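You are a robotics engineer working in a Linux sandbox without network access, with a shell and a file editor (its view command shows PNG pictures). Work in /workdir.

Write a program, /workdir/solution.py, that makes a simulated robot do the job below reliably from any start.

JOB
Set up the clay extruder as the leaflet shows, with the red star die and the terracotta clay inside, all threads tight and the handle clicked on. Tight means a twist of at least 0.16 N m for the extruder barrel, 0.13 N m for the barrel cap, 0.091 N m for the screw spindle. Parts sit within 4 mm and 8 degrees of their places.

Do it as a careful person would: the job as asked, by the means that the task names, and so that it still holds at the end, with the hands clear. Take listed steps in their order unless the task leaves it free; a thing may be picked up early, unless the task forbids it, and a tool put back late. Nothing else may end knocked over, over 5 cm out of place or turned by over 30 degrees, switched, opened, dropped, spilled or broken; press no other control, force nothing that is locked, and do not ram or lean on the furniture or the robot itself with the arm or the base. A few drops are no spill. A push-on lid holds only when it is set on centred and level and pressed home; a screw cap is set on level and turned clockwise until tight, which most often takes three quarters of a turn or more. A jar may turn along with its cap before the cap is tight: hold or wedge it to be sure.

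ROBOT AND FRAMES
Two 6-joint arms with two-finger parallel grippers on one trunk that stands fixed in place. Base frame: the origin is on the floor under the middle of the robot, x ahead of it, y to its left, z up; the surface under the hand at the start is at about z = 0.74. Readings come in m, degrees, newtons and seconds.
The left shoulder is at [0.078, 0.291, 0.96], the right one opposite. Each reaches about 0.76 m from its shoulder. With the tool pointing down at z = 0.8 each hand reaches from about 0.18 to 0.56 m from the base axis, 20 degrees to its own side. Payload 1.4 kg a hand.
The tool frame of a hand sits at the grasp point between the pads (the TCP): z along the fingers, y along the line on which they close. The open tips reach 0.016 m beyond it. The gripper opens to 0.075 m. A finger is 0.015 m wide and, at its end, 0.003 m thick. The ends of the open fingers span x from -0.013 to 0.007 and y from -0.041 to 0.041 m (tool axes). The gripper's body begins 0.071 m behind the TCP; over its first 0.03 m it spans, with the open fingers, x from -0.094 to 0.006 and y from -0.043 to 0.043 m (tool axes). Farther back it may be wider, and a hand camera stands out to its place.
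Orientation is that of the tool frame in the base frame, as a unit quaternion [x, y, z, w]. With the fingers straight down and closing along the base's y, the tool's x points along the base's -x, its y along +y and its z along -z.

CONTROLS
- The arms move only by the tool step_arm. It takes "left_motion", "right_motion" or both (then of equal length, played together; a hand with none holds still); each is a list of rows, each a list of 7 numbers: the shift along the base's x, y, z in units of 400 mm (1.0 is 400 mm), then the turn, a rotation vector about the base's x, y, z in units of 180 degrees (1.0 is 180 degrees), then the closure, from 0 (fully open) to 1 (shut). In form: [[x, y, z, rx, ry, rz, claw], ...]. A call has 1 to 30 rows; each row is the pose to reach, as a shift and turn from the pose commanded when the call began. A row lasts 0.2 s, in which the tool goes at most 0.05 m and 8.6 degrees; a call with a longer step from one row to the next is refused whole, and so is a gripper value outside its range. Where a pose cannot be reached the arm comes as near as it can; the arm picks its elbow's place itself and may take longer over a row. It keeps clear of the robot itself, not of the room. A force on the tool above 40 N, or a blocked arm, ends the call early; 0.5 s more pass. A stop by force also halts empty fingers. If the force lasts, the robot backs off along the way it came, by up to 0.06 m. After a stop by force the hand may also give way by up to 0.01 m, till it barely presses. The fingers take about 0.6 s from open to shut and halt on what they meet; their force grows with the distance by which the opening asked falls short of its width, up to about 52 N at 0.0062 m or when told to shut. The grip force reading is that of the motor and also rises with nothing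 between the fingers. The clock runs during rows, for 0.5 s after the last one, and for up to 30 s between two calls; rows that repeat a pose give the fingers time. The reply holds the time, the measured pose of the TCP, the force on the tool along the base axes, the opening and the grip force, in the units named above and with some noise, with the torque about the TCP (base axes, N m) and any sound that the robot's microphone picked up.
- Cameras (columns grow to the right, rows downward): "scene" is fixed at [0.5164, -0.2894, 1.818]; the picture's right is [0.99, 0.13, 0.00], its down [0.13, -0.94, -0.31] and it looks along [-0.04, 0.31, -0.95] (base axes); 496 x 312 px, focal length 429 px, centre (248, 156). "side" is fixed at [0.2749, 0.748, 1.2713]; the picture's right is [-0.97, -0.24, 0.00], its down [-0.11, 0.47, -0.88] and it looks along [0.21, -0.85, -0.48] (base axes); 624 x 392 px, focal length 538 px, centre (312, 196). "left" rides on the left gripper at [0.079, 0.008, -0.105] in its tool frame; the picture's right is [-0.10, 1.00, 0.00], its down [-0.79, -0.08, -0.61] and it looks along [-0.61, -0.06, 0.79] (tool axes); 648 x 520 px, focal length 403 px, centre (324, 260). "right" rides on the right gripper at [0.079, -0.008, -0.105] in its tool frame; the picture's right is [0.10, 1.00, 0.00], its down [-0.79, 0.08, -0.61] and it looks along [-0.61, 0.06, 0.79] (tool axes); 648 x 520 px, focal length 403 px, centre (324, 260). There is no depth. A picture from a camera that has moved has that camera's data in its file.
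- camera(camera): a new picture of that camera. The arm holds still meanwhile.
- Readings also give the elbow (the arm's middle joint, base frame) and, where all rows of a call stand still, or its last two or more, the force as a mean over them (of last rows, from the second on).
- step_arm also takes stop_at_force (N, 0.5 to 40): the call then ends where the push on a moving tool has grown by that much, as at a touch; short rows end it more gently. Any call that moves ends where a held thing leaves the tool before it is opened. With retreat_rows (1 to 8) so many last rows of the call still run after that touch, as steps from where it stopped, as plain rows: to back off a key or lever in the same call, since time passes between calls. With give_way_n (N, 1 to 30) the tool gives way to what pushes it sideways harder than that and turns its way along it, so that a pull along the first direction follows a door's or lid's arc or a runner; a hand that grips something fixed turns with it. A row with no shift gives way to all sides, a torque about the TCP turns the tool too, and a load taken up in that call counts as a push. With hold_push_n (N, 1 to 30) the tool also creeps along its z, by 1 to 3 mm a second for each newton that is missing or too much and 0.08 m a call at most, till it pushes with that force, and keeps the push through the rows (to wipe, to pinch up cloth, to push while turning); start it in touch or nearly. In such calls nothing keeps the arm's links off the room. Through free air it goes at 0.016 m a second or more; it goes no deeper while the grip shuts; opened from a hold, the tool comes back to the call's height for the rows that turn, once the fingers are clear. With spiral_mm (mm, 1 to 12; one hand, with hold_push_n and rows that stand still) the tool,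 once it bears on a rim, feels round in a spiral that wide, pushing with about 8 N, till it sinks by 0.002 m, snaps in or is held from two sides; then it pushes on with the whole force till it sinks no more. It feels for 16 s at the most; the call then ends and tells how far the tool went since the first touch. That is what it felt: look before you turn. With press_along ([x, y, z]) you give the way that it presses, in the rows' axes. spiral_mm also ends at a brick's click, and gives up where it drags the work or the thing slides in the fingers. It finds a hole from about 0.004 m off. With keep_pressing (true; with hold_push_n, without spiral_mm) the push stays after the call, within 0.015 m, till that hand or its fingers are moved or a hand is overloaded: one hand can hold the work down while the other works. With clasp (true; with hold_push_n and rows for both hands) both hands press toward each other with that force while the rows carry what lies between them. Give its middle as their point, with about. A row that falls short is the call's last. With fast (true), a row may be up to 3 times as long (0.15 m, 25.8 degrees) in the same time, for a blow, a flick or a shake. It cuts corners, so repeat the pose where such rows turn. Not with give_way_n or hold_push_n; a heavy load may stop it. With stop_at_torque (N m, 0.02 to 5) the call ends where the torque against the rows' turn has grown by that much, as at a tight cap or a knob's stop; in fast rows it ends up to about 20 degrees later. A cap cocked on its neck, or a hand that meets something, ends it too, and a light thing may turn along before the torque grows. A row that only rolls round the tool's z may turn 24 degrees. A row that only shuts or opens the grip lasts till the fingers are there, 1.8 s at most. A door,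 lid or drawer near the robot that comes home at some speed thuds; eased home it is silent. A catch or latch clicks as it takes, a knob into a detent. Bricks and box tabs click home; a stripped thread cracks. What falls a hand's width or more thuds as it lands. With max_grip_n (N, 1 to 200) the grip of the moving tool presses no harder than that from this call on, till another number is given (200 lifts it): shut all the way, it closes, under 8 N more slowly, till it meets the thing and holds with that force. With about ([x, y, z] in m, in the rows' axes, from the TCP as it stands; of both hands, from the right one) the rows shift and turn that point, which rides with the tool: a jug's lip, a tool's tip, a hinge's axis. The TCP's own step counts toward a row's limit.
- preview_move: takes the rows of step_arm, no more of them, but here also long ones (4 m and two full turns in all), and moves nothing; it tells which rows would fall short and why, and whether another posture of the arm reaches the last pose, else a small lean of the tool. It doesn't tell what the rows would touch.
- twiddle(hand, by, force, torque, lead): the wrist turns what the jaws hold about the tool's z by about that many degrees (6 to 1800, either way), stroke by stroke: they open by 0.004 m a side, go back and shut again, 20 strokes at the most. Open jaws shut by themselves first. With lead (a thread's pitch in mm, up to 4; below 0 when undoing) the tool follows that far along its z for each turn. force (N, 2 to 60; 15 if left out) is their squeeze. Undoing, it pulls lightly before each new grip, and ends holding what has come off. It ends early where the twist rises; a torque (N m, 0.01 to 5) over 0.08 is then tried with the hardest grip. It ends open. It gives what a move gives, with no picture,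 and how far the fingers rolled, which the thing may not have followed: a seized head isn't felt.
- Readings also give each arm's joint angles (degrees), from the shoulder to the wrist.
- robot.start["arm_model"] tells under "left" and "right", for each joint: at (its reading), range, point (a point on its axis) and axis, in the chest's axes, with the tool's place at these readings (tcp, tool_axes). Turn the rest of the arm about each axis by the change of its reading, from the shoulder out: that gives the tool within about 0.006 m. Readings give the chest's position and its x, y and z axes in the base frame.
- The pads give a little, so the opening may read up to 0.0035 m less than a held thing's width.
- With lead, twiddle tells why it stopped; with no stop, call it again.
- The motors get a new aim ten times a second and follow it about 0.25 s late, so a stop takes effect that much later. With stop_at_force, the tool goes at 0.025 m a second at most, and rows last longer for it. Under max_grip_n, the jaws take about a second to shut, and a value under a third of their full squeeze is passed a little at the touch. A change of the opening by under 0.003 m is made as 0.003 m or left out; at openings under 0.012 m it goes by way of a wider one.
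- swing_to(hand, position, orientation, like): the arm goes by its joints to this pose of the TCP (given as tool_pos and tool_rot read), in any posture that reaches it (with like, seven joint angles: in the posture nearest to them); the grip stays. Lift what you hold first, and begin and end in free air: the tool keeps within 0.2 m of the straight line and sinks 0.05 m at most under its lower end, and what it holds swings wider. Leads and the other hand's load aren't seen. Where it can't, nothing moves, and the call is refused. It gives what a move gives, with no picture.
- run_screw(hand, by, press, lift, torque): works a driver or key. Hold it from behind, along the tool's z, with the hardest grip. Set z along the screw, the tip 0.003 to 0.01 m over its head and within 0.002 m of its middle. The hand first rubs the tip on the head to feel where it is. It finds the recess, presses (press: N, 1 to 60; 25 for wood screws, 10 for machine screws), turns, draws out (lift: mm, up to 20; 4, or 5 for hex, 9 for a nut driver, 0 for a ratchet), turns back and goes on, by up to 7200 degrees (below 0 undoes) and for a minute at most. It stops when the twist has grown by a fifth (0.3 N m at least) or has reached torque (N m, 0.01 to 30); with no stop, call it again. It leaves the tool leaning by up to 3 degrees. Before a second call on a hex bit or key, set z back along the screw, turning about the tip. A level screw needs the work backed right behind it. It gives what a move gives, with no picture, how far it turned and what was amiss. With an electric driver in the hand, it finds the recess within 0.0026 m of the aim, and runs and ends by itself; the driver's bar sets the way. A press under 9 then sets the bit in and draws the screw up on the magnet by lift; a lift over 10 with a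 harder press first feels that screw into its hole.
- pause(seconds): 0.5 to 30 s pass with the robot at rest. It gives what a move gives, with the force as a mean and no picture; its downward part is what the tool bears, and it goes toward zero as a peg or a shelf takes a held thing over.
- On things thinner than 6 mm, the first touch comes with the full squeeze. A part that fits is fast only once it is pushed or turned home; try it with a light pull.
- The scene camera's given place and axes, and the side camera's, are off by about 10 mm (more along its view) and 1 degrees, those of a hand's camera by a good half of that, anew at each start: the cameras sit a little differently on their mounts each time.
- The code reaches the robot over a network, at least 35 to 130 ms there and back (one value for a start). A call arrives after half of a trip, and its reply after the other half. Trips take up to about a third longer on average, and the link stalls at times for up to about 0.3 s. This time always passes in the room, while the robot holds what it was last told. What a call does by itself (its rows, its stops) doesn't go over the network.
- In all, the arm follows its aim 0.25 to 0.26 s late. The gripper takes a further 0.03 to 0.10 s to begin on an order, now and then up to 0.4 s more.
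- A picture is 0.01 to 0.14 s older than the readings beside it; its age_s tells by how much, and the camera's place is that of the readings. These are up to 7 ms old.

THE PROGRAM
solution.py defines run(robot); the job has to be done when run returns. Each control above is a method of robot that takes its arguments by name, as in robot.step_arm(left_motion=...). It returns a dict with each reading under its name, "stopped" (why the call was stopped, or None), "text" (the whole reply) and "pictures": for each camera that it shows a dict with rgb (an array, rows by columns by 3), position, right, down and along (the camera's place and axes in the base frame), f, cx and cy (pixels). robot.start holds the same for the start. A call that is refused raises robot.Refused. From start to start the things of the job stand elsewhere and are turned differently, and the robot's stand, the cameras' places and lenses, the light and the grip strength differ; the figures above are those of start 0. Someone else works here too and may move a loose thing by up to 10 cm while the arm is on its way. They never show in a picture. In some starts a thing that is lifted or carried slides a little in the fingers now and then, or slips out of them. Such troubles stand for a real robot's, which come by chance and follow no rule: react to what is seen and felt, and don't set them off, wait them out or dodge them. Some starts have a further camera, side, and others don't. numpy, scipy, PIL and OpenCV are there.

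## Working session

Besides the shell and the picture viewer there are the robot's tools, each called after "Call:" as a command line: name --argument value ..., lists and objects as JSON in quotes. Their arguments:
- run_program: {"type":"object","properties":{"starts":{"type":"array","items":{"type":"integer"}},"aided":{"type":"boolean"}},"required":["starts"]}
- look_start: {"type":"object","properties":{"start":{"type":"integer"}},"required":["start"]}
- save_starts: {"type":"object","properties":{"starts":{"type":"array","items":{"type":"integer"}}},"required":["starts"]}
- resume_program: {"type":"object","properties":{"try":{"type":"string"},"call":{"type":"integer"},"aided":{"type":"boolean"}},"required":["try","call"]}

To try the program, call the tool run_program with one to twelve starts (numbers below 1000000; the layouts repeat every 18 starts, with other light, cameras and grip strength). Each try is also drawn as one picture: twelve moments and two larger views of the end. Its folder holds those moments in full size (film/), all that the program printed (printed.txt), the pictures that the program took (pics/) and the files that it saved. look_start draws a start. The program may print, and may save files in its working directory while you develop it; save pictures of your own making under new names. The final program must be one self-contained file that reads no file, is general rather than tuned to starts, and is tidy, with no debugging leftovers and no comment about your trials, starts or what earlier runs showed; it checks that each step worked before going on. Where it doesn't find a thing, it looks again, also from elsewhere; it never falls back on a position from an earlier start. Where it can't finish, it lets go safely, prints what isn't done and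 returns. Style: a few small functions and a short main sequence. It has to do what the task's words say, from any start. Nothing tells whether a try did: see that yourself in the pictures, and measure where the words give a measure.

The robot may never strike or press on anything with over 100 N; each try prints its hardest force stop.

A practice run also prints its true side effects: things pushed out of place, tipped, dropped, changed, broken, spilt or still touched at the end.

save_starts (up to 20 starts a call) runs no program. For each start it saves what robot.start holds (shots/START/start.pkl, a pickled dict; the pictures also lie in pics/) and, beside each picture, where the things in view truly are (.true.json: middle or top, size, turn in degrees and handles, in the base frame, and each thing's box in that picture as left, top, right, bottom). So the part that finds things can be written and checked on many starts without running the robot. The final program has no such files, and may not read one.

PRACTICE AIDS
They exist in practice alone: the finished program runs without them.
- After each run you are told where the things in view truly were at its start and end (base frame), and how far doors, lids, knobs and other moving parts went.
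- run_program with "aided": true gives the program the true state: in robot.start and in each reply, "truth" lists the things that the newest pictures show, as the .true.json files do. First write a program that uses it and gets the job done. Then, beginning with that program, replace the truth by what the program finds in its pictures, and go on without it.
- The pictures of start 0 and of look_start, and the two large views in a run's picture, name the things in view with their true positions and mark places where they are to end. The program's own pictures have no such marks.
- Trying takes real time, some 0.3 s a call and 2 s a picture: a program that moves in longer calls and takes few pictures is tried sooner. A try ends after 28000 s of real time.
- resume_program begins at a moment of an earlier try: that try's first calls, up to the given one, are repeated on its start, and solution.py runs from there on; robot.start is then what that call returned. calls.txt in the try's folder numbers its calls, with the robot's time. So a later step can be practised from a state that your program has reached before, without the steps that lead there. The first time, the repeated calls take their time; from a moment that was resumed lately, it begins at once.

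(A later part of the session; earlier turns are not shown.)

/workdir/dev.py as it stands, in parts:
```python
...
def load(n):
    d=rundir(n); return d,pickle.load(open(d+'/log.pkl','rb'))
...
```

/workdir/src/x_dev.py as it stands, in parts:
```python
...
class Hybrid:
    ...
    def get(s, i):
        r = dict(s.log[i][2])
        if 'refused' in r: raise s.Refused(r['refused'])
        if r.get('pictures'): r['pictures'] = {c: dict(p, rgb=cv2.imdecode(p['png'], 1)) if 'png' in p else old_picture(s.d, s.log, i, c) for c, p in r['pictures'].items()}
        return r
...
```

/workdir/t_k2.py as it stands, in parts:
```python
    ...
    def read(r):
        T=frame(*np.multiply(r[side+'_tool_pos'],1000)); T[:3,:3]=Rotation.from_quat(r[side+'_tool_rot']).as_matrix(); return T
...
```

Call:
run_program --starts '[177,178,179,180,181,182,183,184,185,186,187,188]' --aided true

```text
start 177: the program ran to its end; ended at 1230 s after 627 calls; force stops 0; side effects: none; picture: runs/035_start177/film.png
truly, at the start (base frame, m): star die middle [0.544, 0.413, 0.746], turned 64.0 degrees; terracotta clay roll middle [0.604, 0.492, 0.765], turned -12.0 degrees; brass piston middle [0.61, 0.17, 0.751], turned -99.0 degrees; extruder barrel middle [0.358, 0.285, 0.759], turned 96.0 degrees; barrel cap middle [0.403, 0.088, 0.751], turned 116.0 degrees; screw spindle middle [0.375, 0.38, 0.753], turned 23.0 degrees; tee handle middle [0.669, -0.073, 0.752], turned -117.0 degrees; strap die middle [0.475, 0.49, 0.746], turned -70.0 degrees; square die middle [0.475, 0.43, 0.746], turned -70.0 degrees; spindle block middle [0.55, 0.125, 0.755], turned -90.0 degrees; stamper channel middle [0.48, -0.341, 0.762], turned -86.0 degrees; extruder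 stand middle [0.512, 0.25, 0.773], turned -90.0 degrees
truly, at the end (base frame, m): star die middle [0.51, 0.25, 0.808], turned 67.0 degrees; terracotta clay roll middle [0.511, 0.25, 0.84], turned -34.0 degrees; brass piston middle [0.51, 0.25, 0.876], turned -111.0 degrees; extruder barrel middle [0.51, 0.25, 0.844], turned -151.0 degrees; barrel cap middle [0.51, 0.25, 0.893], turned 178.0 degrees; screw spindle middle [0.51, 0.25, 0.928], turned -108.0 degrees; tee handle middle [0.51, 0.25, 0.968], turned -6.0 degrees; stamper channel middle [0.48, -0.341, 0.762], turned -86.0 degrees; square die middle [0.475, 0.43, 0.746], turned -70.0 degrees; strap die middle [0.475, 0.49, 0.746], turned -70.0 degrees; stamper cradle middle [0.495, -0.55, 0.755], turned -90.0 degrees; extruder stand middle [0.513, 0.25, 0.773], turned -90.0 degrees; letter a block middle [0.555, -0.37, 0.754], turned 86.0 degrees; letter e block middle [0.555, -0.31, 0.754], turned -90.0 degrees; spindle block middle [0.55, 0.125, 0.755], turned -90.0 degrees
Setback: the die is not where it was
The extruder is set up.

start 178: the program ran to its end; ended at 1287 s after 628 calls; force stops 0; side effects: none; picture: runs/035_start178/film.png
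truly, at the start (base frame, m): star die middle [0.347, 0.157, 0.746], turned -37.0 degrees; terracotta clay roll middle [0.548, 0.186, 0.765], turned -104.0 degrees; brass piston middle [0.62, -0.165, 0.751], turned 90.0 degrees; extruder barrel middle [0.46, 0.372, 0.759], turned 37.0 degrees; barrel cap middle [0.686, -0.133, 0.751], turned 162.0 degrees; screw spindle middle [0.359, -0.002, 0.753], turned -130.0 degrees; tee handle middle [0.293, -0.118, 0.752], turned 33.0 degrees; spindle block middle [0.55, -0.075, 0.755], turned -90.0 degrees; strap die middle [0.475, 0.29, 0.746], turned -70.0 degrees; extruder stand middle [0.512, 0.05, 0.773], turned -90.0 degrees; square die middle [0.475, 0.23, 0.746], turned -70.0 degrees; stamper channel middle [0.48, -0.541, 0.762], turned -86.0 degrees
truly, at the end (base frame, m): star die middle [0.51, 0.05, 0.808], turned -33.0 degrees; terracotta clay roll middle [0.509, 0.05, 0.84], turned -124.0 degrees; brass piston middle [0.51, 0.05, 0.876], turned 132.0 degrees; extruder barrel middle [0.51, 0.05, 0.844], turned -160.0 degrees; barrel cap middle [0.51, 0.05, 0.893], turned -105.0 degrees; screw spindle middle [0.51, 0.05, 0.928], turned -128.0 degrees; tee handle middle [0.51, 0.05, 0.968], turned 151.0 degrees; strap die middle [0.475, 0.29, 0.746], turned -70.0 degrees; stamper channel middle [0.48, -0.541, 0.762], turned -86.0 degrees; square die middle [0.475, 0.23, 0.746], turned -70.0 degrees; letter e block middle [0.555, -0.51, 0.754], turned -90.0 degrees; letter a block middle [0.555, -0.57, 0.754], turned 86.0 degrees
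The extruder is set up.

start 179: the program ran to its end; ended at 1138 s after 581 calls; force stops 0; side effects: none; picture: runs/035_start179/film.png
truly, at the start (base frame, m): star die middle [0.393, 0.163, 0.746], turned -112.0 degrees; terracotta clay roll middle [0.325, 0.252, 0.765], turned 35.0 degrees; brass piston middle [0.39, -0.022, 0.751], turned -6.0 degrees; extruder barrel middle [0.623, 0.299, 0.759], turned 3.0 degrees; barrel cap middle [0.34, 0.108, 0.751], turned 170.0 degrees; screw spindle middle [0.662, 0.097, 0.753], turned -25.0 degrees; tee handle middle [0.441, -0.144, 0.752], turned 157.0 degrees; spindle block middle [0.55, -0.025, 0.755], turned -90.0 degrees; extruder stand middle [0.512, 0.1, 0.773], turned -90.0 degrees; strap die middle [0.475, 0.34, 0.746], turned -70.0 degrees; square die middle [0.475, 0.28, 0.746], turned -70.0 degrees
truly, at the end (base frame, m): star die middle [0.51, 0.1, 0.808], turned -116.0 degrees; terracotta clay roll middle [0.51, 0.101, 0.84], turned 74.0 degrees; brass piston middle [0.51, 0.1, 0.876], turned 6.0 degrees; extruder barrel middle [0.51, 0.1, 0.844], turned -156.0 degrees; barrel cap middle [0.51, 0.1, 0.893], turned -151.0 degrees; screw spindle middle [0.51, 0.1, 0.928], turned -154.0 degrees; tee handle middle [0.51, 0.1, 0.968], turned 156.0 degrees; stamper channel middle [0.48, -0.491, 0.762], turned -86.0 degrees; strap die middle [0.475, 0.34, 0.746], turned -70.0 degrees; square die middle [0.475, 0.28, 0.746], turned -70.0 degrees; letter e block middle [0.555, -0.46, 0.754], turned -90.0 degrees; letter a block middle [0.555, -0.52, 0.754], turned 86.0 degrees; stamper cradle middle [0.495, -0.7, 0.755], turned -90.0 degrees; extruder stand middle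 [0.513, 0.1, 0.773], turned -90.0 degrees
The extruder is set up.

start 180: the program ran to its end; ended at 1259 s after 636 calls; force stops 0; side effects: none; picture: runs/035_start180/film.png
truly, at the start (base frame, m): star die middle [0.417, 0.231, 0.746], turned 12.0 degrees; terracotta clay roll middle [0.62, 0.171, 0.765], turned -174.0 degrees; brass piston middle [0.517, -0.14, 0.751], turned -46.0 degrees; extruder barrel middle [0.594, 0.253, 0.759], turned -176.0 degrees; barrel cap middle [0.617, -0.208, 0.751], turned -57.0 degrees; screw spindle middle [0.43, -0.179, 0.753], turned -119.0 degrees; tee handle middle [0.375, 0.129, 0.752], turned 101.0 degrees; stamper channel middle [0.48, -0.541, 0.762], turned -86.0 degrees; letter e block middle [0.555, -0.51, 0.754], turned -90.0 degrees; strap die middle [0.475, 0.29, 0.746], turned -70.0 degrees; letter a block middle [0.555, -0.57, 0.754], turned 86.0 degrees; square die middle [0.475, 0.23, 0.746], turned -70.0 degrees; stamper cradle middle [0.495, -0.75, 0.755], turned -90.0 degrees
truly, at the end (base frame, m): star die middle [0.511, 0.051, 0.808], turned -10.0 degrees; terracotta clay roll middle [0.509, 0.049, 0.84], turned 174.0 degrees; brass piston middle [0.511, 0.05, 0.876], turned -57.0 degrees; extruder barrel middle [0.511, 0.05, 0.844], turned 173.0 degrees; barrel cap middle [0.511, 0.05, 0.893], turned 13.0 degrees; screw spindle middle [0.511, 0.05, 0.928], turned -58.0 degrees; tee handle middle [0.511, 0.05, 0.968], turned 151.0 degrees; strap die middle [0.475, 0.29, 0.746], turned -70.0 degrees; stamper channel middle [0.48, -0.541, 0.762], turned -86.0 degrees; square die middle [0.475, 0.23, 0.746], turned -70.0 degrees; letter e block middle [0.555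, -0.51, 0.754], turned -90.0 degrees; letter a block middle [0.555, -0.57, 0.754], turned 86.0 degrees
Setback: the cap is not where it was
The extruder is set up.

start 181: the program ran to its end; ended at 1219 s after 604 calls; force stops 0; side effects: none; picture: runs/035_start181/film.png
truly, at the start (base frame, m): star die middle [0.502, -0.171, 0.746], turned -18.0 degrees; terracotta clay roll middle [0.679, 0.133, 0.765], turned 135.0 degrees; brass piston middle [0.582, 0.215, 0.751], turned 153.0 degrees; extruder barrel middle [0.481, 0.344, 0.759], turned 159.0 degrees; barrel cap middle [0.516, -0.096, 0.751], turned 166.0 degrees; screw spindle middle [0.68, -0.121, 0.753], turned -149.0 degrees; tee handle middle [0.45, 0.037, 0.752], turned 65.0 degrees; stamper channel middle [0.53, -0.541, 0.762], turned -86.0 degrees; strap die middle [0.525, 0.29, 0.746], turned -70.0 degrees; letter e block middle [0.605, -0.51, 0.754], turned -90.0 degrees; letter a block middle [0.605, -0.57, 0.754], turned 86.0 degrees; square die middle [0.525, 0.23, 0.746], turned -70.0 degrees
truly, at the end (base frame, m): star die middle [0.56, 0.05, 0.808], turned 13.0 degrees; terracotta clay roll middle [0.559, 0.05, 0.84], turned 128.0 degrees; brass piston middle [0.56, 0.05, 0.876], turned 140.0 degrees; extruder barrel middle [0.56, 0.05, 0.844], turned 179.0 degrees; barrel cap middle [0.56, 0.05, 0.893], turned -163.0 degrees; screw spindle middle [0.56, 0.05, 0.928], turned 138.0 degrees; tee handle middle [0.56, 0.05, 0.968], turned -26.0 degrees; strap die middle [0.525, 0.29, 0.746], turned -70.0 degrees; stamper channel middle [0.53, -0.541, 0.762], turned -86.0 degrees; square die middle [0.525, 0.23, 0.746], turned -70.0 degrees; letter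 e block middle [0.605, -0.51, 0.754], turned -90.0 degrees; letter a block middle [0.605, -0.57, 0.754], turned 86.0 degrees
The extruder is set up.

start 182: the program ran to its end; ended at 1302 s after 643 calls; force stops 0; side effects: none; picture: runs/035_start182/film.png
truly, at the start (base frame, m): star die middle [0.484, 0.381, 0.746], turned 152.0 degrees; terracotta clay roll middle [0.382, 0.273, 0.765], turned -44.0 degrees; brass piston middle [0.721, 0.172, 0.751], turned -42.0 degrees; extruder barrel middle [0.629, 0.367, 0.759], turned 42.0 degrees; barrel cap middle [0.679, -0.062, 0.751], turned -166.0 degrees; screw spindle middle [0.447, 0.151, 0.753], turned 173.0 degrees; tee handle middle [0.447, 0.038, 0.752], turned -56.0 degrees; extruder stand middle [0.512, 0.25, 0.773], turned -90.0 degrees; square die middle [0.475, 0.43, 0.746], turned -70.0 degrees; strap die middle [0.475, 0.49, 0.746], turned -70.0 degrees; spindle block middle [0.55, 0.125, 0.755], turned -90.0 degrees; stamper channel middle [0.48, -0.341, 0.762], turned -86.0 degrees; letter e block middle [0.555, -0.31, 0.754], turned -90.0 degrees
truly, at the end (base frame, m): star die middle [0.511, 0.25, 0.808], turned -175.0 degrees; terracotta clay roll middle [0.512, 0.249, 0.84], turned -59.0 degrees; brass piston middle [0.511, 0.25, 0.876], turned -33.0 degrees; extruder barrel middle [0.511, 0.25, 0.844], turned -135.0 degrees; barrel cap middle [0.511, 0.25, 0.893], turned -87.0 degrees; screw spindle middle [0.511, 0.25, 0.928], turned -159.0 degrees; tee handle middle [0.511, 0.25, 0.968], turned -6.0 degrees; stamper channel middle [0.48, -0.341, 0.762], turned -86.0 degrees; square die middle [0.475, 0.43, 0.746], turned -70.0 degrees; strap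 die middle [0.475, 0.49, 0.746], turned -70.0 degrees; stamper cradle middle [0.495, -0.55, 0.755], turned -90.0 degrees; extruder stand middle [0.513, 0.25, 0.773], turned -90.0 degrees; letter a block middle [0.555, -0.37, 0.754], turned 86.0 degrees; letter e block middle [0.555, -0.31, 0.754], turned -90.0 degrees
Setback: stopped in row 6 (left hand): the held thing left the tool; the commanded pose is now the measured one
The extruder is set up.

start 183: the program ran to its end; ended at 1375 s after 694 calls; force stops 0; side effects: none; picture: runs/035_start183/film.png
truly, at the start (base frame, m): star die middle [0.448, 0.016, 0.746], turned -137.0 degrees; terracotta clay roll middle [0.639, 0.371, 0.765], turned 42.0 degrees; brass piston middle [0.668, -0.069, 0.751], turned -170.0 degrees; extruder barrel middle [0.366, 0.218, 0.759], turned 157.0 degrees; barrel cap middle [0.593, -0.054, 0.751], turned 162.0 degrees; screw spindle middle [0.544, 0.302, 0.753], turned 62.0 degrees; tee handle middle [0.395, -0.067, 0.752], turned -132.0 degrees; strap die middle [0.475, 0.39, 0.746], turned -70.0 degrees; square die middle [0.475, 0.33, 0.746], turned -70.0 degrees; spindle block middle [0.55, 0.025, 0.755], turned -90.0 degrees; stamper channel middle [0.48, -0.441, 0.762], turned -86.0 degrees; extruder stand middle [0.512, 0.15, 0.773], turned -90.0 degrees; letter e block middle [0.555, -0.41, 0.754], turned -90.0 degrees
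truly, at the end (base frame, m): star die middle [0.51, 0.15, 0.808], turned -135.0 degrees; terracotta clay roll middle [0.511, 0.149, 0.84], turned 8.0 degrees; brass piston middle [0.51, 0.15, 0.876], turned -107.0 degrees; extruder barrel middle [0.51, 0.15, 0.844], turned -148.0 degrees; barrel cap middle [0.51, 0.15, 0.893], turned -150.0 degrees; screw spindle middle [0.51, 0.15, 0.928], turned -153.0 degrees; tee handle middle [0.51, 0.15, 0.968], turned -19.0 degrees; stamper channel middle [0.48, -0.441, 0.762], turned -86.0 degrees; strap die middle [0.475, 0.39, 0.746], turned -70.0 degrees; square die middle [0.475, 0.33, 0.746], turned -70.0 degrees; letter e block middle [0.555, -0.41, 0.754], turned -90.0 degrees; letter a block middle [0.555, -0.47, 0.754], turned 86.0 degrees; stamper cradle middle [0.495, -0.65, 0.755], turned -90.0 degrees; extruder stand middle [0.513, 0.15, 0.773], turned -90.0 degrees
Setback: the die is not where it was
Setback: stopped in row 6 (left hand): the held thing left the tool; the commanded pose is now the measured one
The extruder is set up.

start 184: the program ran to its end; ended at 1289 s after 628 calls; force stops 0; side effects: none; picture: runs/035_start184/film.png
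truly, at the start (base frame, m): star die middle [0.4, 0.062, 0.746], turned -131.0 degrees; terracotta clay roll middle [0.634, 0.176, 0.765], turned 84.0 degrees; brass piston middle [0.469, 0.174, 0.751], turned 15.0 degrees; extruder barrel middle [0.555, 0.219, 0.759], turned 63.0 degrees; barrel cap middle [0.373, -0.211, 0.751], turned 73.0 degrees; screw spindle middle [0.609, -0.045, 0.753], turned -29.0 degrees; tee handle middle [0.497, -0.151, 0.752], turned -179.0 degrees; spindle block middle [0.55, -0.075, 0.755], turned -90.0 degrees; strap die middle [0.475, 0.29, 0.746], turned -70.0 degrees; extruder stand middle [0.512, 0.05, 0.773], turned -90.0 degrees; square die middle [0.475, 0.23, 0.746], turned -70.0 degrees
truly, at the end (base frame, m): star die middle [0.509, 0.05, 0.808], turned -121.0 degrees; terracotta clay roll middle [0.511, 0.05, 0.84], turned 68.0 degrees; brass piston middle [0.511, 0.05, 0.876], turned -7.0 degrees; extruder barrel middle [0.51, 0.05, 0.844], turned -160.0 degrees; barrel cap middle [0.51, 0.05, 0.893], turned 137.0 degrees; screw spindle middle [0.51, 0.05, 0.928], turned 110.0 degrees; tee handle middle [0.51, 0.05, 0.968], turned 152.0 degrees; strap die middle [0.475, 0.29, 0.746], turned -70.0 degrees; stamper channel middle [0.48, -0.541, 0.762], turned -86.0 degrees; square die middle [0.475, 0.23, 0.746], turned -70.0 degrees; letter e block middle [0.555, -0.51, 0.754], turned -90.0 degrees; letter a block middle [0.555, -0.57, 0.754], turned 86.0 degrees
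Setback: stopped in row 4 (left hand): the arm was blocked; the commanded pose is now the measured one
The extruder is set up.

start 185: the program ran to its end; ended at 1190 s after 560 calls; force stops 0; side effects: none; picture: runs/035_start185/film.png
truly, at the start (base frame, m): star die middle [0.582, 0.206, 0.746], turned -100.0 degrees; terracotta clay roll middle [0.345, 0.219, 0.765], turned -43.0 degrees; brass piston middle [0.4, 0.113, 0.751], turned -89.0 degrees; extruder barrel middle [0.414, 0.429, 0.759], turned 157.0 degrees; barrel cap middle [0.373, -0.005, 0.751], turned 1.0 degrees; screw spindle middle [0.337, 0.098, 0.753], turned 85.0 degrees; tee handle middle [0.635, -0.003, 0.752], turned -29.0 degrees; extruder stand middle [0.462, 0.3, 0.773], turned -90.0 degrees; spindle block middle [0.5, 0.175, 0.755], turned -90.0 degrees; square die middle [0.425, 0.48, 0.746], turned -70.0 degrees; stamper channel middle [0.43, -0.291, 0.762], turned -86.0 degrees; strap die middle [0.425, 0.54, 0.746], turned -70.0 degrees; letter e block middle [0.505, -0.26, 0.754], turned -90.0 degrees; letter a block middle [0.505, -0.32, 0.754], turned 86.0 degrees
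truly, at the end (base frame, m): star die middle [0.461, 0.299, 0.808], turned -90.0 degrees; terracotta clay roll middle [0.461, 0.3, 0.84], turned -27.0 degrees; brass piston middle [0.46, 0.3, 0.876], turned -61.0 degrees; extruder barrel middle [0.461, 0.3, 0.845], turned -105.0 degrees; barrel cap middle [0.461, 0.3, 0.893], turned 76.0 degrees; screw spindle middle [0.461, 0.3, 0.928], turned -147.0 degrees; tee handle middle [0.461, 0.3, 0.968], turned 0.0 degrees; stamper channel middle [0.43, -0.291, 0.762], turned -86.0 degrees; square die middle [0.425, 0.48, 0.746], turned -70.0 degrees; stamper cradle middle [0.445, -0.5, 0.755], turned -90.0 degrees; extruder stand middle [0.463, 0.3, 0.773], turned -91.0 degrees; strap die middle [0.425, 0.54, 0.746], turned -70.0 degrees; letter a block middle [0.505, -0.32, 0.754], turned 86.0 degrees; letter e block middle [0.505, -0.26, 0.754], turned -90.0 degrees; spindle block middle [0.5, 0.175, 0.755], turned -90.0 degrees
The extruder is set up.

start 186: the program ran to its end; ended at 1203 s after 608 calls; force stops 0; side effects: none; picture: runs/035_start186/film.png
truly, at the start (base frame, m): star die middle [0.412, 0.103, 0.746], turned 171.0 degrees; terracotta clay roll middle [0.619, -0.051, 0.765], turned 127.0 degrees; brass piston middle [0.664, 0.012, 0.751], turned 144.0 degrees; extruder barrel middle [0.476, 0.205, 0.759], turned -35.0 degrees; barrel cap middle [0.345, 0.164, 0.751], turned 82.0 degrees; screw spindle middle [0.569, 0.246, 0.753], turned 72.0 degrees; tee handle middle [0.44, -0.108, 0.752], turned -50.0 degrees; square die middle [0.475, 0.28, 0.746], turned -70.0 degrees; stamper channel middle [0.48, -0.491, 0.762], turned -86.0 degrees; strap die middle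 [0.475, 0.34, 0.746], turned -70.0 degrees; extruder stand middle [0.512, 0.1, 0.773], turned -90.0 degrees; letter e block middle [0.555, -0.46, 0.754], turned -90.0 degrees; letter a block middle [0.555, -0.52, 0.754], turned 86.0 degrees; stamper cradle middle [0.495, -0.7, 0.755], turned -90.0 degrees; spindle block middle [0.55, -0.025, 0.755], turned -90.0 degrees
truly, at the end (base frame, m): star die middle [0.51, 0.1, 0.808], turned 175.0 degrees; terracotta clay roll middle [0.51, 0.099, 0.84], turned 138.0 degrees; brass piston middle [0.51, 0.099, 0.876], turned 125.0 degrees; extruder barrel middle [0.511, 0.099, 0.844], turned -160.0 degrees; barrel cap middle [0.511, 0.099, 0.893], turned 115.0 degrees; screw spindle middle [0.511, 0.099, 0.928], turned -173.0 degrees; tee handle middle [0.511, 0.099, 0.968], turned -23.0 degrees; stamper channel middle [0.48, -0.491, 0.762], turned -86.0 degrees; strap die middle [0.475, 0.34, 0.746], turned -70.0 degrees; square die middle [0.475, 0.28, 0.746], turned -70.0 degrees; letter e block middle [0.555, -0.46, 0.754], turned -90.0 degrees; letter a block middle [0.555, -0.52, 0.754], turned 86.0 degrees; stamper cradle middle [0.495, -0.7, 0.755], turned -90.0 degrees; extruder stand middle [0.513, 0.099, 0.773], turned -90.0 degrees
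Setback: the clay is not where it was
The extruder is set up.

start 187: the program ran to its end; ended at 1257 s after 616 calls; force stops 0; side effects: none; picture: runs/035_start187/film.png
truly, at the start (base frame, m): star die middle [0.506, 0.229, 0.746], turned 148.0 degrees; terracotta clay roll middle [0.693, 0.074, 0.765], turned 82.0 degrees; brass piston middle [0.418, -0.065, 0.751], turned -179.0 degrees; extruder barrel middle [0.307, 0.204, 0.759], turned 22.0 degrees; barrel cap middle [0.491, -0.119, 0.751], turned 16.0 degrees; screw spindle middle [0.681, 0.159, 0.753], turned -31.0 degrees; tee handle middle [0.658, -0.081, 0.752], turned 18.0 degrees; square die middle [0.475, 0.28, 0.746], turned -70.0 degrees; extruder stand middle [0.512, 0.1, 0.773], turned -90.0 degrees; strap die middle [0.475, 0.34, 0.746], turned -70.0 degrees; spindle block middle [0.55, -0.025, 0.755], turned -90.0 degrees; stamper channel middle [0.48, -0.491, 0.762], turned -86.0 degrees
truly, at the end (base frame, m): star die middle [0.51, 0.1, 0.808], turned 137.0 degrees; terracotta clay roll middle [0.51, 0.101, 0.84], turned 95.0 degrees; brass piston middle [0.51, 0.099, 0.876], turned -154.0 degrees; extruder barrel middle [0.511, 0.1, 0.844], turned -159.0 degrees; barrel cap middle [0.511, 0.1, 0.893], turned 68.0 degrees; screw spindle middle [0.511, 0.1, 0.928], turned 180.0 degrees; tee handle middle [0.511, 0.1, 0.968], turned 156.0 degrees; strap die middle [0.475, 0.34, 0.746], turned -70.0 degrees; stamper channel middle [0.48, -0.491, 0.762], turned -86.0 degrees; square die middle [0.475, 0.28, 0.746], turned -70.0 degrees; letter e block middle [0.555, -0.46, 0.754], turned -90.0 degrees; letter a block middle [0.555, -0.52, 0.754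], turned 86.0 degrees; stamper cradle middle [0.495, -0.7, 0.755], turned -90.0 degrees; extruder stand middle [0.513, 0.1, 0.773], turned -90.0 degrees
Setback: the die is not where it was
The extruder is set up.

start 188: the program ran to its end; ended at 1275 s after 634 calls; force stops 0; side effects: none; picture: runs/035_start188/film.png
truly, at the start (base frame, m): star die middle [0.629, 0.277, 0.746], turned -128.0 degrees; terracotta clay roll middle [0.346, 0.474, 0.765], turned 73.0 degrees; brass piston middle [0.476, 0.454, 0.751], turned -164.0 degrees; extruder barrel middle [0.286, 0.316, 0.759], turned -114.0 degrees; barrel cap middle [0.448, 0.073, 0.751], turned 119.0 degrees; screw spindle middle [0.588, 0.167, 0.753], turned -178.0 degrees; tee handle middle [0.615, 0.101, 0.752], turned 150.0 degrees; strap die middle [0.425, 0.54, 0.746], turned -70.0 degrees; square die middle [0.425, 0.48, 0.746], turned -70.0 degrees; spindle block middle [0.5, 0.175, 0.755], turned -90.0 degrees; stamper channel middle [0.43, -0.291, 0.762], turned -86.0 degrees; letter e block middle [0.505, -0.26, 0.754], turned -90.0 degrees; extruder stand middle [0.462, 0.3, 0.773], turned -90.0 degrees; letter a block middle [0.505, -0.32, 0.754], turned 86.0 degrees
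truly, at the end (base frame, m): star die middle [0.46, 0.3, 0.808], turned -144.0 degrees; terracotta clay roll middle [0.46, 0.3, 0.84], turned 32.0 degrees; brass piston middle [0.46, 0.3, 0.876], turned 173.0 degrees; extruder barrel middle [0.46, 0.3, 0.844], turned -138.0 degrees; barrel cap middle [0.46, 0.3, 0.893], turned -176.0 degrees; screw spindle middle [0.46, 0.3, 0.928], turned -160.0 degrees; tee handle middle [0.46, 0.3, 0.968], turned 180.0 degrees; square die middle [0.425, 0.48, 0.746], turned -70.0 degrees; stamper channel middle [0.43, -0.291, 0.762], turned -86.0 degrees; stamper cradle middle [0.445, -0.5, 0.755], turned -90.0 degrees; extruder stand middle [0.463, 0.3, 0.773], turned -90.0 degrees; strap die middle [0.425, 0.54, 0.746], turned -70.0 degrees; letter a block middle [0.505, -0.32, 0.754], turned 86.0 degrees; letter e block middle [0.505, -0.26, 0.754], turned -90.0 degrees; spindle block middle [0.5, 0.175, 0.755], turned -90.0 degrees
Setback: stopped in row 9 (left hand): the held thing left the tool; the commanded pose is now the measured one
The extruder is set up.
```

```bash
cd /workdir; grep -n -B22 -A14 "SETBACK stopped" runs/035_start184/lines.txt | sed -E 's/np\.float64//g; s/  +/ /g; s/\[ /[/g' | cut -c1-200
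```

```text
1262-[575] fit tower [3.83] [1.1 -0.1 -0.4]
1263-[575] both [0.92 0.98 1. 0.94] part [0.1 0. 217.5 0.6 0.1] tower [518.9 41.5 740.8]
1264-[575] TRUTH handle [-0.5 0. 217. ] 152.0 0 stand [513. 50.] -90.0
1265-[576] left missed [0.01 -0.18 -0.54 0.37 -0.54 -0.03] run [0.2 6.7 0.6 -7. 0.7 0.6]
1266-[576] settle [-0.05 -1.91 2.67 -0.23 -0.07 -0.13] 3.29
1267-[577] left missed [0.1 -0.4 0.04 -0.08 -0.04 0.02] run [0. -0.4 0. -0.3 -0.5 0. ]
1268-[577] settle [-0.43 -0.95 2.09 -0.03 -0.04 -0.04] 2.34
1269-[578] left missed [0.08 -0. -0.21 0.28 -0.04 0.25] run [0. -0.4 0. 0. 0. 1. ]
1270-[578] settle [-0.58 -1.14 0.46 0.32 0.03 -0.22] 1.42
1271-[579] left missed [0. 0. 0.02 -0.02 0. 0. ] run [0. 0. 0. 0. 0. 0.]
1272-[580] left missed [-0.06 -0.03 -0.29 0.31 0.06 -0.46] run [0.2 0.3 -0.4 0.5 -0.1 -0.8]
1273-[580] press 8 t 1207.9 -28.1 [-0.6 -0.9 -1.5] gap 22.1 F [-9.1, 5.6, 7.6] Mz 0.16 z 217.0 151.0 0 stand [513. 50.] -90.0
1274-[581] left missed [0.18 -0.15 -0.31 0.32 -0.27 -0.34] run [-0.1 -0. -0.3 0.3 0.1 -0.5]
1275-[581] press 12 t 1209.2 -27.7 [1. 2. -2.6] gap 22.1 F [-9.2, 4.5, 11.7] Mz 0.03 z 217.0 151.0 0 stand [513. 50.] -90.0
1276-[582] left missed [-0.09 -0.04 -0.35 0.23 0.05 -0.24] run [0.2 -0.1 -0.3 0.3 -0.3 -0.3]
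1277-[582] press 16 t 1210.4 -28.2 [-1.1 -0.7 -2.2] gap 22.1 F [-1.9, 1.7, 13.7] Mz 0.1 z 217.0 151.0 0 stand [513. 50.] -90.0
1278-[583] left missed [0.18 -0.05 -0.58 0.51 -0.31 -0.17] run [-0.1 -0. -0.3 0.2 0.1 -0.2]
1279-[583] press 20 t 1211.7 -27.7 [0.7 2.5 -3.2] gap 22.1 F [-3.0, 0.4, 17.8] Mz 0.02 z 217.0 151.0 0 stand [513. 50.] -90.0
1280-[584] left missed [-0.11 0.16 -1.42 1.46 0.12 0.14] run [0.2 -0.1 -0.6 0.5 -0.3 -0.2]
1281-[584] press 24 t 1212.9 -28.6 [-1.4 -0.6 -4.7] gap 22.1 F [-5.1, 2.6, 20.4] Mz 0.13 z 217.0 151.0 0 stand [513. 50.] -90.0
1282-[585] left missed [0.12 0.36 -1.69 2.56 -0.45 -0.16] run [-0.1 0.2 -1.4 1.5 0.1 0.1]
1283-[585] left STOPPED stopped in row 4 (left hand): the arm was blocked; the commanded pose is now the measured one []
1284:[585] SETBACK stopped in row 4 (left hand): the arm was blocked; the commanded pose is now the measured one
1285-[586] right missed [0.1 0.06 0.32 0.07 -0.02 -0.05] run [0. 0. 0. 0. 0. 0.]
1286-[587] right missed [-0.11 0.55 -0.62 0.41 -0.16 0.05] run [-0.5 0.6 -4.4 3.9 -0.2 -0.4]
1287-[587] travel right 1 -5.0 [37, 37]
1288-[588] right missed [0.24 0.76 0.29 -0.58 0.03 0.26] run [-9. -9. 9. -8.7 9. 7.2]
1289-[589] left missed [0. 0.05 0.04 -0. 0.26 0.03] run [0. 0. 0. 0. 0. 0.]
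1290-[591] left missed [0.26 0.2 -0.33 0.61 0.01 0.04] run [0. -5.2 -4. 7.4 0. 0. ]
1291-[591] travel left 2 -3.0 [23, 37]
1292-[592] left missed [0.41 -0.19 0.82 -0.56 0.14 0.42] run [-9. 1.3 9. 9. -0.7 -9. ]
1293-[593] left missed [0.43 0.36 -0.21 -0.33 0.08 0.19] run [5.2 5.9 8.6 3.4 3.1 3.4]
1294-[595] left missed [0.28 0.24 0.02 0.98 0.05 0.05] run [1.3 -5.9 -6.2 -1.8 -2.4 0.7]
1295-[597] left missed [-0.03 -0.17 0.15 0.46 0.09 -0.17] run [1.1 -4.7 -4.7 -3.2 -2. 1. ]
1296-[599] left missed [0.18 0.24 0.06 -0.15 0.16 0.36] run [0.8 -4.3 -2.5 -6.7 -1.5 1.2]
1297-[601] left missed [-0.43 0.28 -0.84 0.65 0.16 0.09] run [9. 9. -9. 9. -3.1 9. ]
1298-[603] left missed [-0.08 0.21 0.38 0.39 0.09 0.08] run [-2. -6.5 -3.9 -2.5 5.6 -0.6]
```

```bash
cd /workdir; sed -n '1298,1400p' runs/035_start184/lines.txt | grep -v -E " missed |confirm" | sed -E 's/np\.float64//g; s/  +/ /g; s/\[ /[/g' | cut -c1-200;  OMP_NUM_THREADS=1 python3 - <<'E'
import pickle, numpy as np,glob,re,collections
L=pickle.load(open('runs/035_start184/log.pkl','rb'))
for i in range(583,587):
    n,k,r=L[i]
    print(i,n, r.get('left_tool_pos'), r.get('left_force'), r.get('stopped'))
    print('   ', [l for l in r.get('text','').split('\n') if not l.startswith(('left_','right_','chest','t:'))][:4])
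C=collections.Counter()
for d in sorted(glob.glob('runs/03*')):
    try: t=open(d+'/lines.txt').read()
    except: continue
    p=re.findall(r'  press (\d+) .*F \[.*, (-?[\d.]+)\]',t)
    if p: C[p[-1][0]]+=1; print(d[5:],p[-1],end='; ')
print(sorted(C.items(),key=lambda c:int(c[0])))
E
```

```text
[618] stand [(np.float32(0.7), array([519., 43.]), 0), (np.float32(0.7), array([518., 39.]), 0), (np.float32(0.29), array([769., 76.]), -6), (np.float32(0.21), array([784., 124.]), -6)]
[618] find handle []
[618] CHECKPOINT survey618 618 t 1264.8
[618] travel left 2 -3.0 [37, 29]
[619] post 37 [416. -92. 1105.]
[619] travel right 1 -5.0 [37, 37]
[622] fit tower [3.67] [1.1 1.7 -0.1]
[622] both [0.9 0.96 0.93 0.91] part [-0.2 0.2 216.4 0.4 -0.1] tower [520. 43.2 740.7]
[622] TRUTH handle [-0.5 0. 216. ] 152.0 0 stand [513. 50.] -90.0
[624] fit tower [3.7] [0.3 -0. -0.1]
[624] both [0.88 0.96 0.95 0.91] part [-0.2 0.2 216.5 0.4 -0.1] tower [520.2 43.2 740.5]
[624] TRUTH handle [-0.5 0. 216. ] 152.0 0 stand [513. 50.] -90.0
[624] CHECKPOINT handle 624 t 1275.9
[624] travel right 1 -5.0 [37, 37]
[627] travel left 1 -5.0 [37, 37]
583 step_arm [0.5087, 0.0561, 0.9745] [-3.0, 0.4, 17.8] None
    ["left joints allow a turn about the tool's z of: [120.0, -120.0]"]
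584 step_arm [0.5067, 0.0531, 0.973] [-5.1, 2.6, 20.4] None
    ["left joints allow a turn about the tool's z of: [120.0, -120.0]"]
585 step_arm [0.5105, 0.0549, 0.9758] [-1.6, 1.4, 2.1] stopped in row 4 (left hand): the arm was blocked; the commanded pose is now the measured one
    ["left joints allow a turn about the tool's z of: [120.0, -120.0]", 'heard: snap', 'stops so far: 1', 'stopped in row 4 (left hand): the arm was blocked; the commanded pose is now the measured one']
586 step_arm [0.5107, 0.0543, 0.9767] [-2.2, 1.9, 1.9] None
    ["right joints allow a turn about the tool's z of: [140.0, -100.0]", 'stops so far: 1']
030_start127 ('24', '20.4'); 030_start128 ('16', '22.3'); 030_start130 ('24', '20.6'); 030_start131 ('24', '20.0'); 030_start132 ('20', '18.4'); 030_start133 ('28', '22.7'); 030_start134 ('20', '19.7'); 030_start136 ('16', '14.6'); 030_start139 ('28', '22.6'); 030_start142 ('24', '17.1'); 031_start143 ('28', '21.6'); 031_start146 ('24', '21.2'); 032_start143 ('20', '16.1'); 032_start144 ('24', '21.3'); 032_start147 ('28', '21.1'); 032_start148 ('24', '21.7'); 032_start149 ('24', '20.8'); 032_start150 ('20', '19.1'); 032_start151 ('28', '21.7'); 032_start152 ('24', '20.2'); 032_start153 ('24', '19.1'); 032_start154 ('24', '21.0'); 032_start156 ('24', '20.3'); 033_start163 ('20', '19.9'); 033_start164 ('24', '20.9'); 034_start165 ('20', '16.2'); 034_start166 ('16', '15.9'); 034_start168 ('16', '13.7'); 034_start169 ('16', '18.9'); 034_start170 ('28', '21.0'); 034_start171 ('28', '21.2'); 034_start172 ('28', '22.2'); 034_start173 ('24', '19.3'); 034_start174 ('24', '24.6'); 034_start175 ('28', '19.7'); 034_start176 ('16', '14.6'); 035_start177 ('20', '17.5'); 035_start178 ('28', '19.1'); 035_start179 ('24', '17.7'); 035_start180 ('20', '20.6'); 035_start181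 ('24', '23.0'); 035_start182 ('20', '20.4'); 035_start183 ('24', '22.7'); 035_start184 ('24', '20.4'); 035_start185 ('28', '23.9'); 035_start186 ('20', '20.5'); 035_start187 ('12', '17.0'); 035_start188 ('24', '20.2'); [('12', 1), ('16', 6), ('20', 10), ('24', 20), ('28', 11)]
```

```bash
cd /workdir; OMP_NUM_THREADS=1 python3 - <<'E'
import pickle, numpy as np,glob,re,collections
rows=[]
for d in sorted(glob.glob('runs/03*')):
    try: L=open(d+'/lines.txt').read().split('\n')
    except: continue
    pit=None;last=None
    for i,l in enumerate(L):
        m=re.search(r'PICK handle left \S+ (\S+)',l)
        if m: pit=int(m[1])
        if '  press ' in l: last=(re.sub(r' +',' ',L[i-1].split('missed')[1].split('run')[0]),l.split()[2],re.search(r'\[[^\]]*\]',l[8:])[0],re.search(r'F (\[.*?\])',l)[1],re.search(r'stand (\[.*?\])',l)[1] if 'stand' in l else '')
    if last: rows.append((pit,d[5:],*last))
for r in sorted(rows): print(*r)
E
```

```text
25 030_start128  [ 0.12 -0.15 0.16 -0.18 0.22 -0.07]  16 [-0.1  0.2 -0.5] [-1.6, -1.4, 22.3] [513. 250.]
25 030_start136  [ 0.14 -0.29 0.24 0.16 -0.17 0.38]  16 [ 2.1  1.4 -0.9] [-8.6, 3.2, 14.6] [513. 150.]
25 031_start143  [ 0.01 -0.61 -0.33 0.1 0.05 -0.11]  28 [-0.5  0.1 -6.6] [-5.3, 1.3, 21.6] [513. 100.]
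25 031_start146  [ 0.13 -1.03 0.3 -0.25 0.12 0.03]  24 [ 0.5  0.6 -6.4] [-7.1, 0.0, 21.2] [513. 250.]
25 032_start147  [-0.24 -0.27 -0.63 0.21 -0.12 -0.07]  28 [-1.7 -1.2 -5.3] [-4.5, 1.5, 21.1] [513. 150.]
25 032_start150  [-0.16 0.02 -1.06 0.83 -0.16 0.02]  20 [-0.5 -0.8 -4.8] [-9.0, 3.9, 19.1] [513.  99.]
25 032_start154  [-0.05 -0.61 -0.47 0.24 0.04 0. ]  24 [-0.6 -0.4 -7.2] [-7.5, 1.7, 21.0] [513. 150.]
25 033_start164  [ 0.13 -0.92 -0.25 0.12 0.13 -0.02]  24 [-0.1  0.7 -8.2] [-7.7, 0.6, 20.9] [513. 250.]
25 034_start165  [-0.27 -0.21 -0.61 0.62 -0.06 -0.05]  20 [-0.2 -2.1 -4.3] [-7.5, 4.0, 16.2] [513. 150.]
25 034_start172  [-0.22 0.15 -1.13 0.26 -0.16 0.18]  28 [-3.1 -0.3 -4.7] [-3.5, 2.0, 22.2] [513. 150.]
25 034_start176  [-0.31 -0.07 -0.48 0.53 -0.22 -0.1 ]  16 [-0.2 -2.1 -2.6] [-6.8, 4.2, 14.6] [513. 150.]
25 035_start177  [ 0.01 -0.24 -0.18 0.27 0.04 -0.12]  20 [ 0.5 -0.1 -2.5] [-8.3, 1.8, 17.5] [513. 250.]
25 035_start182  [-0.26 0.5 -1.18 1.02 -0.04 -0.1 ]  20 [-0.7 -2.  -1.6] [2.1, -0.5, 20.4] [513. 250.]
25 035_start183  [ 0.19 0.8 -2.18 1.66 0.38 0.03]  24 [-1.2  0.9 -4. ] [-0.6, -0.3, 22.7] [513. 150.]
30 030_start132  [-0.12 -0.85 0.32 -0.28 -0.14 0.04]  20 [ 0.1 -0.6 -5.5] [-9.6, 3.3, 18.4] [513. 100.]
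30 030_start133  [ 0.01 -0.29 -0.19 -0.06 0.25 0. ]  28 [-1.  -0.3 -3.6] [-3.0, 0.3, 22.7] [513. 100.]
30 030_start134  [-0.19 0.5 -1.48 1.45 -0.13 -0.14]  20 [-0.6 -1.1 -3.3] [0.0, 0.6, 19.7] [463. 300.]
30 032_start151  [ 0.05 -0.39 -0.24 -0.18 -0.12 0.2 ]  28 [-0.9  1.5 -5. ] [-6.7, 2.3, 21.7] [513. 100.]
30 032_start152  [ 0.18 -1.27 0.07 -0.39 -0. -0.08]  24 [-0.8  1.2 -8.3] [-6.6, -0.8, 20.2] [463. 300.]
30 034_start168  [-0.02 -0.45 0.01 -0.1 -0.09 0.29]  16 [-0.1  0.3 -3.7] [-9.5, 2.9, 13.7] [513. 100.]
30 034_start169  [-0.18 0.25 -0.35 0.22 0.11 0.1 ]  16 [-1.2 -1.5  0.4] [-6.2, 4.3, 18.9] [513.  99.]
30 034_start170  [-0.18 -0.27 -0.75 0.53 -0.1 -0.21]  28 [-1.  -1.1 -5.4] [-2.7, 0.7, 21.0] [463. 300.]
30 035_start178  [-0.16 -0.47 -0.79 0.61 0.08 -0.16]  28 [-1.  -1.5 -7.7] [-4.7, 3.6, 19.1] [513.  50.]
30 035_start186  [-0.16 0.19 -1.34 1.09 -0.06 -0.03]  20 [-1.1 -0.9 -4.7] [0.7, -1.5, 20.5] [513.  99.]
30 035_start187  [ 0.22 0.4 -0.56 0.35 -0.03 0. ]  12 [0.2 2.2 0.6] [-6.6, 3.4, 17.0] [513. 100.]
30 035_start188  [-0.14 -1.22 -0.27 -0.02 0.24 -0.13]  24 [-0.8 -1.8 -9.5] [-7.7, 1.1, 20.2] [463. 300.]
35 030_start142  [ 0.05 -0.41 -0.74 0.54 0.01 0.14]  24 [-0.1  0.7 -7.1] [-3.3, 0.9, 17.1] [513.  50.]
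35 032_start143  [-0.05 -0.72 -0.14 0.07 -0.02 0.09]  20 [-0.1 -0.2 -6.5] [-11.2, 3.0, 16.1] [513. 100.]
35 032_start144  [-0.26 -0.11 -0.71 0.38 -0.2 -0.08]  24 [-1.8 -1.  -4.8] [-0.9, 2.8, 21.3] [513.  50.]
35 032_start148  [-0.03 0. -0.52 0.24 -0.16 -0.04]  24 [-0.7  0.6 -2.8] [-1.4, -0.8, 21.7] [513.  49.]
35 032_start153  [ 0.03 -0.03 -1.23 0.98 -0.16 0.14]  24 [-0.   0.9 -6.1] [-0.3, 0.4, 19.1] [563.  99.]
35 034_start171  [-0.26 -0.18 -1.15 0.62 -0.19 0. ]  28 [-2.  -1.2 -7.6] [-6.1, 2.7, 21.2] [563. 100.]
35 035_start179  [ 0.02 -0.11 -0.86 0.58 -0.22 0.02]  24 [-0.6  1.2 -5.2] [-4.5, 1.2, 17.7] [513. 100.]
35 035_start180  [-0.2 0.64 -1.5 1.07 0.1 -0.23]  20 [-2.4 -1.3 -1.9] [-0.6, 0.9, 20.6] [513.  50.]
40 030_start127  [ 0.03 -0.5 -0.11 0.28 0.11 -0.04]  24 [ 0.7 -0.5 -4.8] [-4.2, 0.8, 20.4] [563.  49.]
40 033_start163  [ 0.01 -0.23 -0.71 0.7 0.2 -0.12]  20 [ 0.  -0.6 -5.3] [-10.6, 3.9, 19.9] [563.  49.]
40 035_start181  [-0.31 -0.89 -0.5 0.38 0. -0.09]  24 [ -1.5  -2.8 -10.8] [-11.1, 6.8, 23.0] [563.  50.]
45 030_start130  [ 0.01 -0.15 -0.5 0.38 0.2 0.42]  24 [-0.6  0.  -3.9] [-3.6, 0.7, 20.6] [513.  50.]
45 034_start166  [ 0.02 -0.06 -0.36 0.36 -0.12 0.24]  16 [ 0.3  0.7 -2.1] [-11.2, 5.2, 15.9] [513.  50.]
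45 034_start173  [-0.19 -0.19 -1.05 0.94 0.07 -0.6 ]  24 [-1.7 -1.7 -6.4] [-3.0, 2.5, 19.3] [513. 150.]
50 030_start131  [-0.01 -0.59 -0.84 0.7 -0.02 0.18]  24 [-1.1  0.1 -7.9] [-5.2, -0.5, 20.0] [463. 300.]
50 030_start139  [-0. -0.48 -1.67 1.52 0.51 -0.16]  28 [ -2.5  -0.8 -11.2] [-8.5, 1.1, 22.6] [513. 150.]
50 032_start149  [-0.25 -0.59 -1.14 0.98 0.05 -0.13]  24 [-1.5 -2.  -9.2] [-7.2, 0.7, 20.8] [463. 300.]
50 032_start156  [-0.25 -0.21 -1.04 0.91 -0.11 0.06]  24 [-1.8 -1.2 -6.6] [-5.0, 2.2, 20.3] [513. 150.]
50 034_start174  [-0.14 -0.63 -0.76 0.48 -0.09 0.01]  24 [-1.6 -0.5 -9.1] [-11.0, 5.0, 24.6] [513. 150.]
50 034_start175  [ 0.08 -0.14 -2.89 2.82 0.76 -0.05]  28 [ -3.5  -0.5 -13.6] [-10.9, 2.7, 19.7] [513. 150.]
50 035_start184  [-0.11 0.16 -1.42 1.46 0.12 0.14]  24 [-1.4 -0.6 -4.7] [-5.1, 2.6, 20.4] [513.  50.]
50 035_start185  [-0.4 -0.56 -1.58 1.5 -0.16 -0.24]  28 [ -1.8  -2.5 -10.7] [-8.3, 1.9, 23.9] [463. 300.]
```

```bash
cd /workdir; grep -l Traceback runs/0[23]*/lines.txt; cat t_mv.py; echo ------; cat t_mc.py; echo -----; cat t_mc2.py; echo ----; cat t_falls.py
```

```text
runs/020_start8/lines.txt
runs/022_start8/lines.txt
runs/026_start13/lines.txt
import pickle,glob,numpy as np
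for d in sorted(glob.glob('runs/02[5-9]_*')+glob.glob('runs/03*')):
    try: L=pickle.load(open(d+'/log.pkl','rb'))
    except Exception: continue
    last={}; grip={}
    for i,(n,k,r) in enumerate(L):
        for t in r.get('truth') or []:
            c=np.array(t['centre'])*1000
            if t['name'] in last:
                c0,i0,t0=last[t['name']]
                near=any(np.linalg.norm(np.array(L[j][2].get(s+'_tool_pos',[9,9,9]))*1000-c0)<32 for j in range(i0,i+1) for s in('left','right'))
                if np.linalg.norm(c-c0)>15 and not near and c0[2]<775 and c[2]<775:
                    rr=min(np.hypot(c[0]-60,c[1]-300),np.hypot(c[0]-60,c[1]+300)); r0=min(np.hypot(c0[0]-60,c0[1]-300),np.hypot(c0[0]-60,c0[1]+300))
                    print(d[5:],i0,i,t['name'],c0.round(),c.round(),round(np.linalg.norm(c-c0)),'r',round(r0),round(rr),'yaw',t0['yaw'],t['yaw'],t['tilt'])
            last[t['name']]=(c,i,t)
------
"""fallen parts at random places between origin and tower: how often is there no grasp"""
from t_plan import *
seed=int(sys.argv[1]); rng=np.random.default_rng(seed); bad=[]; n=0; t0=time.time()
while time.time()-t0<float(sys.argv[2]):
    lay=int(rng.integers(18)); cell=fake_cell(lay); k=int(rng.integers(7)); part=cell.parts[k]
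    if any(p.pose is None for p in cell.parts): continue
    for p in cell.parts[:k]: cell.add(p)
    room=cell.room(None,part); part.fallen=True; o=part.middle[:2] if rng.random()<.6 else np.array([340,rng.uniform(0,300)])
    rests=part.rests[:3] if part.name=='handle' else part.rests[:1] if part.name=='barrel' else part.rests
    clear=lambda pose: room.clearance(np.c_[apply(pose,part.points),np.ones(len(part.points))])
    spot=o+(cell.axis[:2]-o)*rng.uniform(0,.8)+rng.normal(0,25,2); pose=part.turned(frame(*spot)@rests[rng.integers(len(rests))],rng.uniform(-180,180))
    if clear(pose)<0 or (abs(spot-cell.axis[:2]-(2.5,0))<(52,65)).all(): continue
    if abs(pose[2,2])<.5 and part.round:
        d=np.cross(pose[:3,2],(0,0,1))*rng.choice((-2,2))
        for _ in range(int(rng.uniform(0,35))):
            if clear(frame(*d)@pose)<.5: break
            pose=frame(*d)@pose
    part.pose=pose; n+=1
    def way():
        room=cell.room(None,part); suits=building_grips(cell,part); g=building_grasp(cell,part,part.pose,room,suits).mark
        return g if g>.1 else max(g,staging(cell,part,room,suits)[0])
    m=way(); m2=None
    if m==0:
        for p in cell.parts[k+1:]:
            if norm(p.middle-part.middle)<100: p.pose=None
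        m2=way()
        if not m2: bad.append((lay,k,pose))
    if m<.05: print(lay,part.name,(part.middle-cell.axis)[:2].round(),part.middle[:2].round(),pose[:3,2].round(1),'clear',round(clear(pose),1),round(m,3),m2 and round(m2,3),flush=True)
print('cases',n,'none',len(bad)); pickle.dump(bad,open(f'/tmp/bad{seed}.pkl','wb'))
-----
from t_plan import *
for f in sys.argv[1:]:
  for lay,k,pose in pickle.load(open(f,'rb')):
    cell=fake_cell(lay); part=cell.parts[k]; t0=time.time()
    for p in cell.parts[:k]: cell.add(p)
    part.pose=pose; part.fallen=True; room=cell.room(None,part); suits=building_grips(cell,part); g=building_grasp(cell,part,part.pose,room,suits); m=staging(cell,part,room,suits)
    best=max((x for a in (cell.left,cell.right) for x in grasps(a,part,pose,room,grips(part)).values()),key=lambda g:g.mark,default=NO_GRASP)
    print(lay,part.name,(part.middle-cell.axis)[:2].round(),part.middle[:2].round(),pose[:3,2].round(1),round(g.mark,3),round(m[0],3),m[1] and (m[1].side,m[2].pitch,tuple(m[2].hold),round(m[2].gap)),'take',round(best.mark,3),round(time.time()-t0),'s',flush=True)
----
exec(open('dev.py').read()); import re
NAMES=dict(die='star die',barrel='extruder barrel',clay='terracotta clay roll',piston='brass piston',cap='barrel cap',spindle='screw spindle',handle='tee handle')
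for d in sorted(glob.glob('runs/'+sys.argv[1])):
    if not os.path.exists(d+'/lines.txt'): continue
    L=open(d+'/lines.txt').read().split('\n'); log=None; name=None
    for l in L:
        m=re.search(r'PICK (\w+) (\w+)',l)
        if m: name,side=m.groups()
        if 'STOPPED' in l and 'left the tool' in l or 'DROP' in l:
            log=log or load(d)[1]; i=int(re.match(r'\[(\d+)',l)[1])+('DROP' in l)
            def tr(rng,n):
                return next((t for j in rng for t in log[j][2].get('truth') or [] if t['name']==n and log[j][0]=='camera'),None)
            a=tr(range(i+8,len(log)),NAMES[name]); st=tr(range(i,len(log)),'extruder stand')
            if not a or not st: continue
            p=np.array(log[i][2][side+'_tool_pos'])*1000; c=np.array(a['centre'])*1000; s=np.array(st['centre'])*1000
            print(d[5:],i,name,'DROP'*('DROP' in l),'tool-stand',(p-s)[:2].round(),round(p[2]-740),'rest-stand',(c-s)[:2].round(),round(c[2]-740),'tilt',a['tilt'],'moved',round(norm((c-p)[:2])))
```

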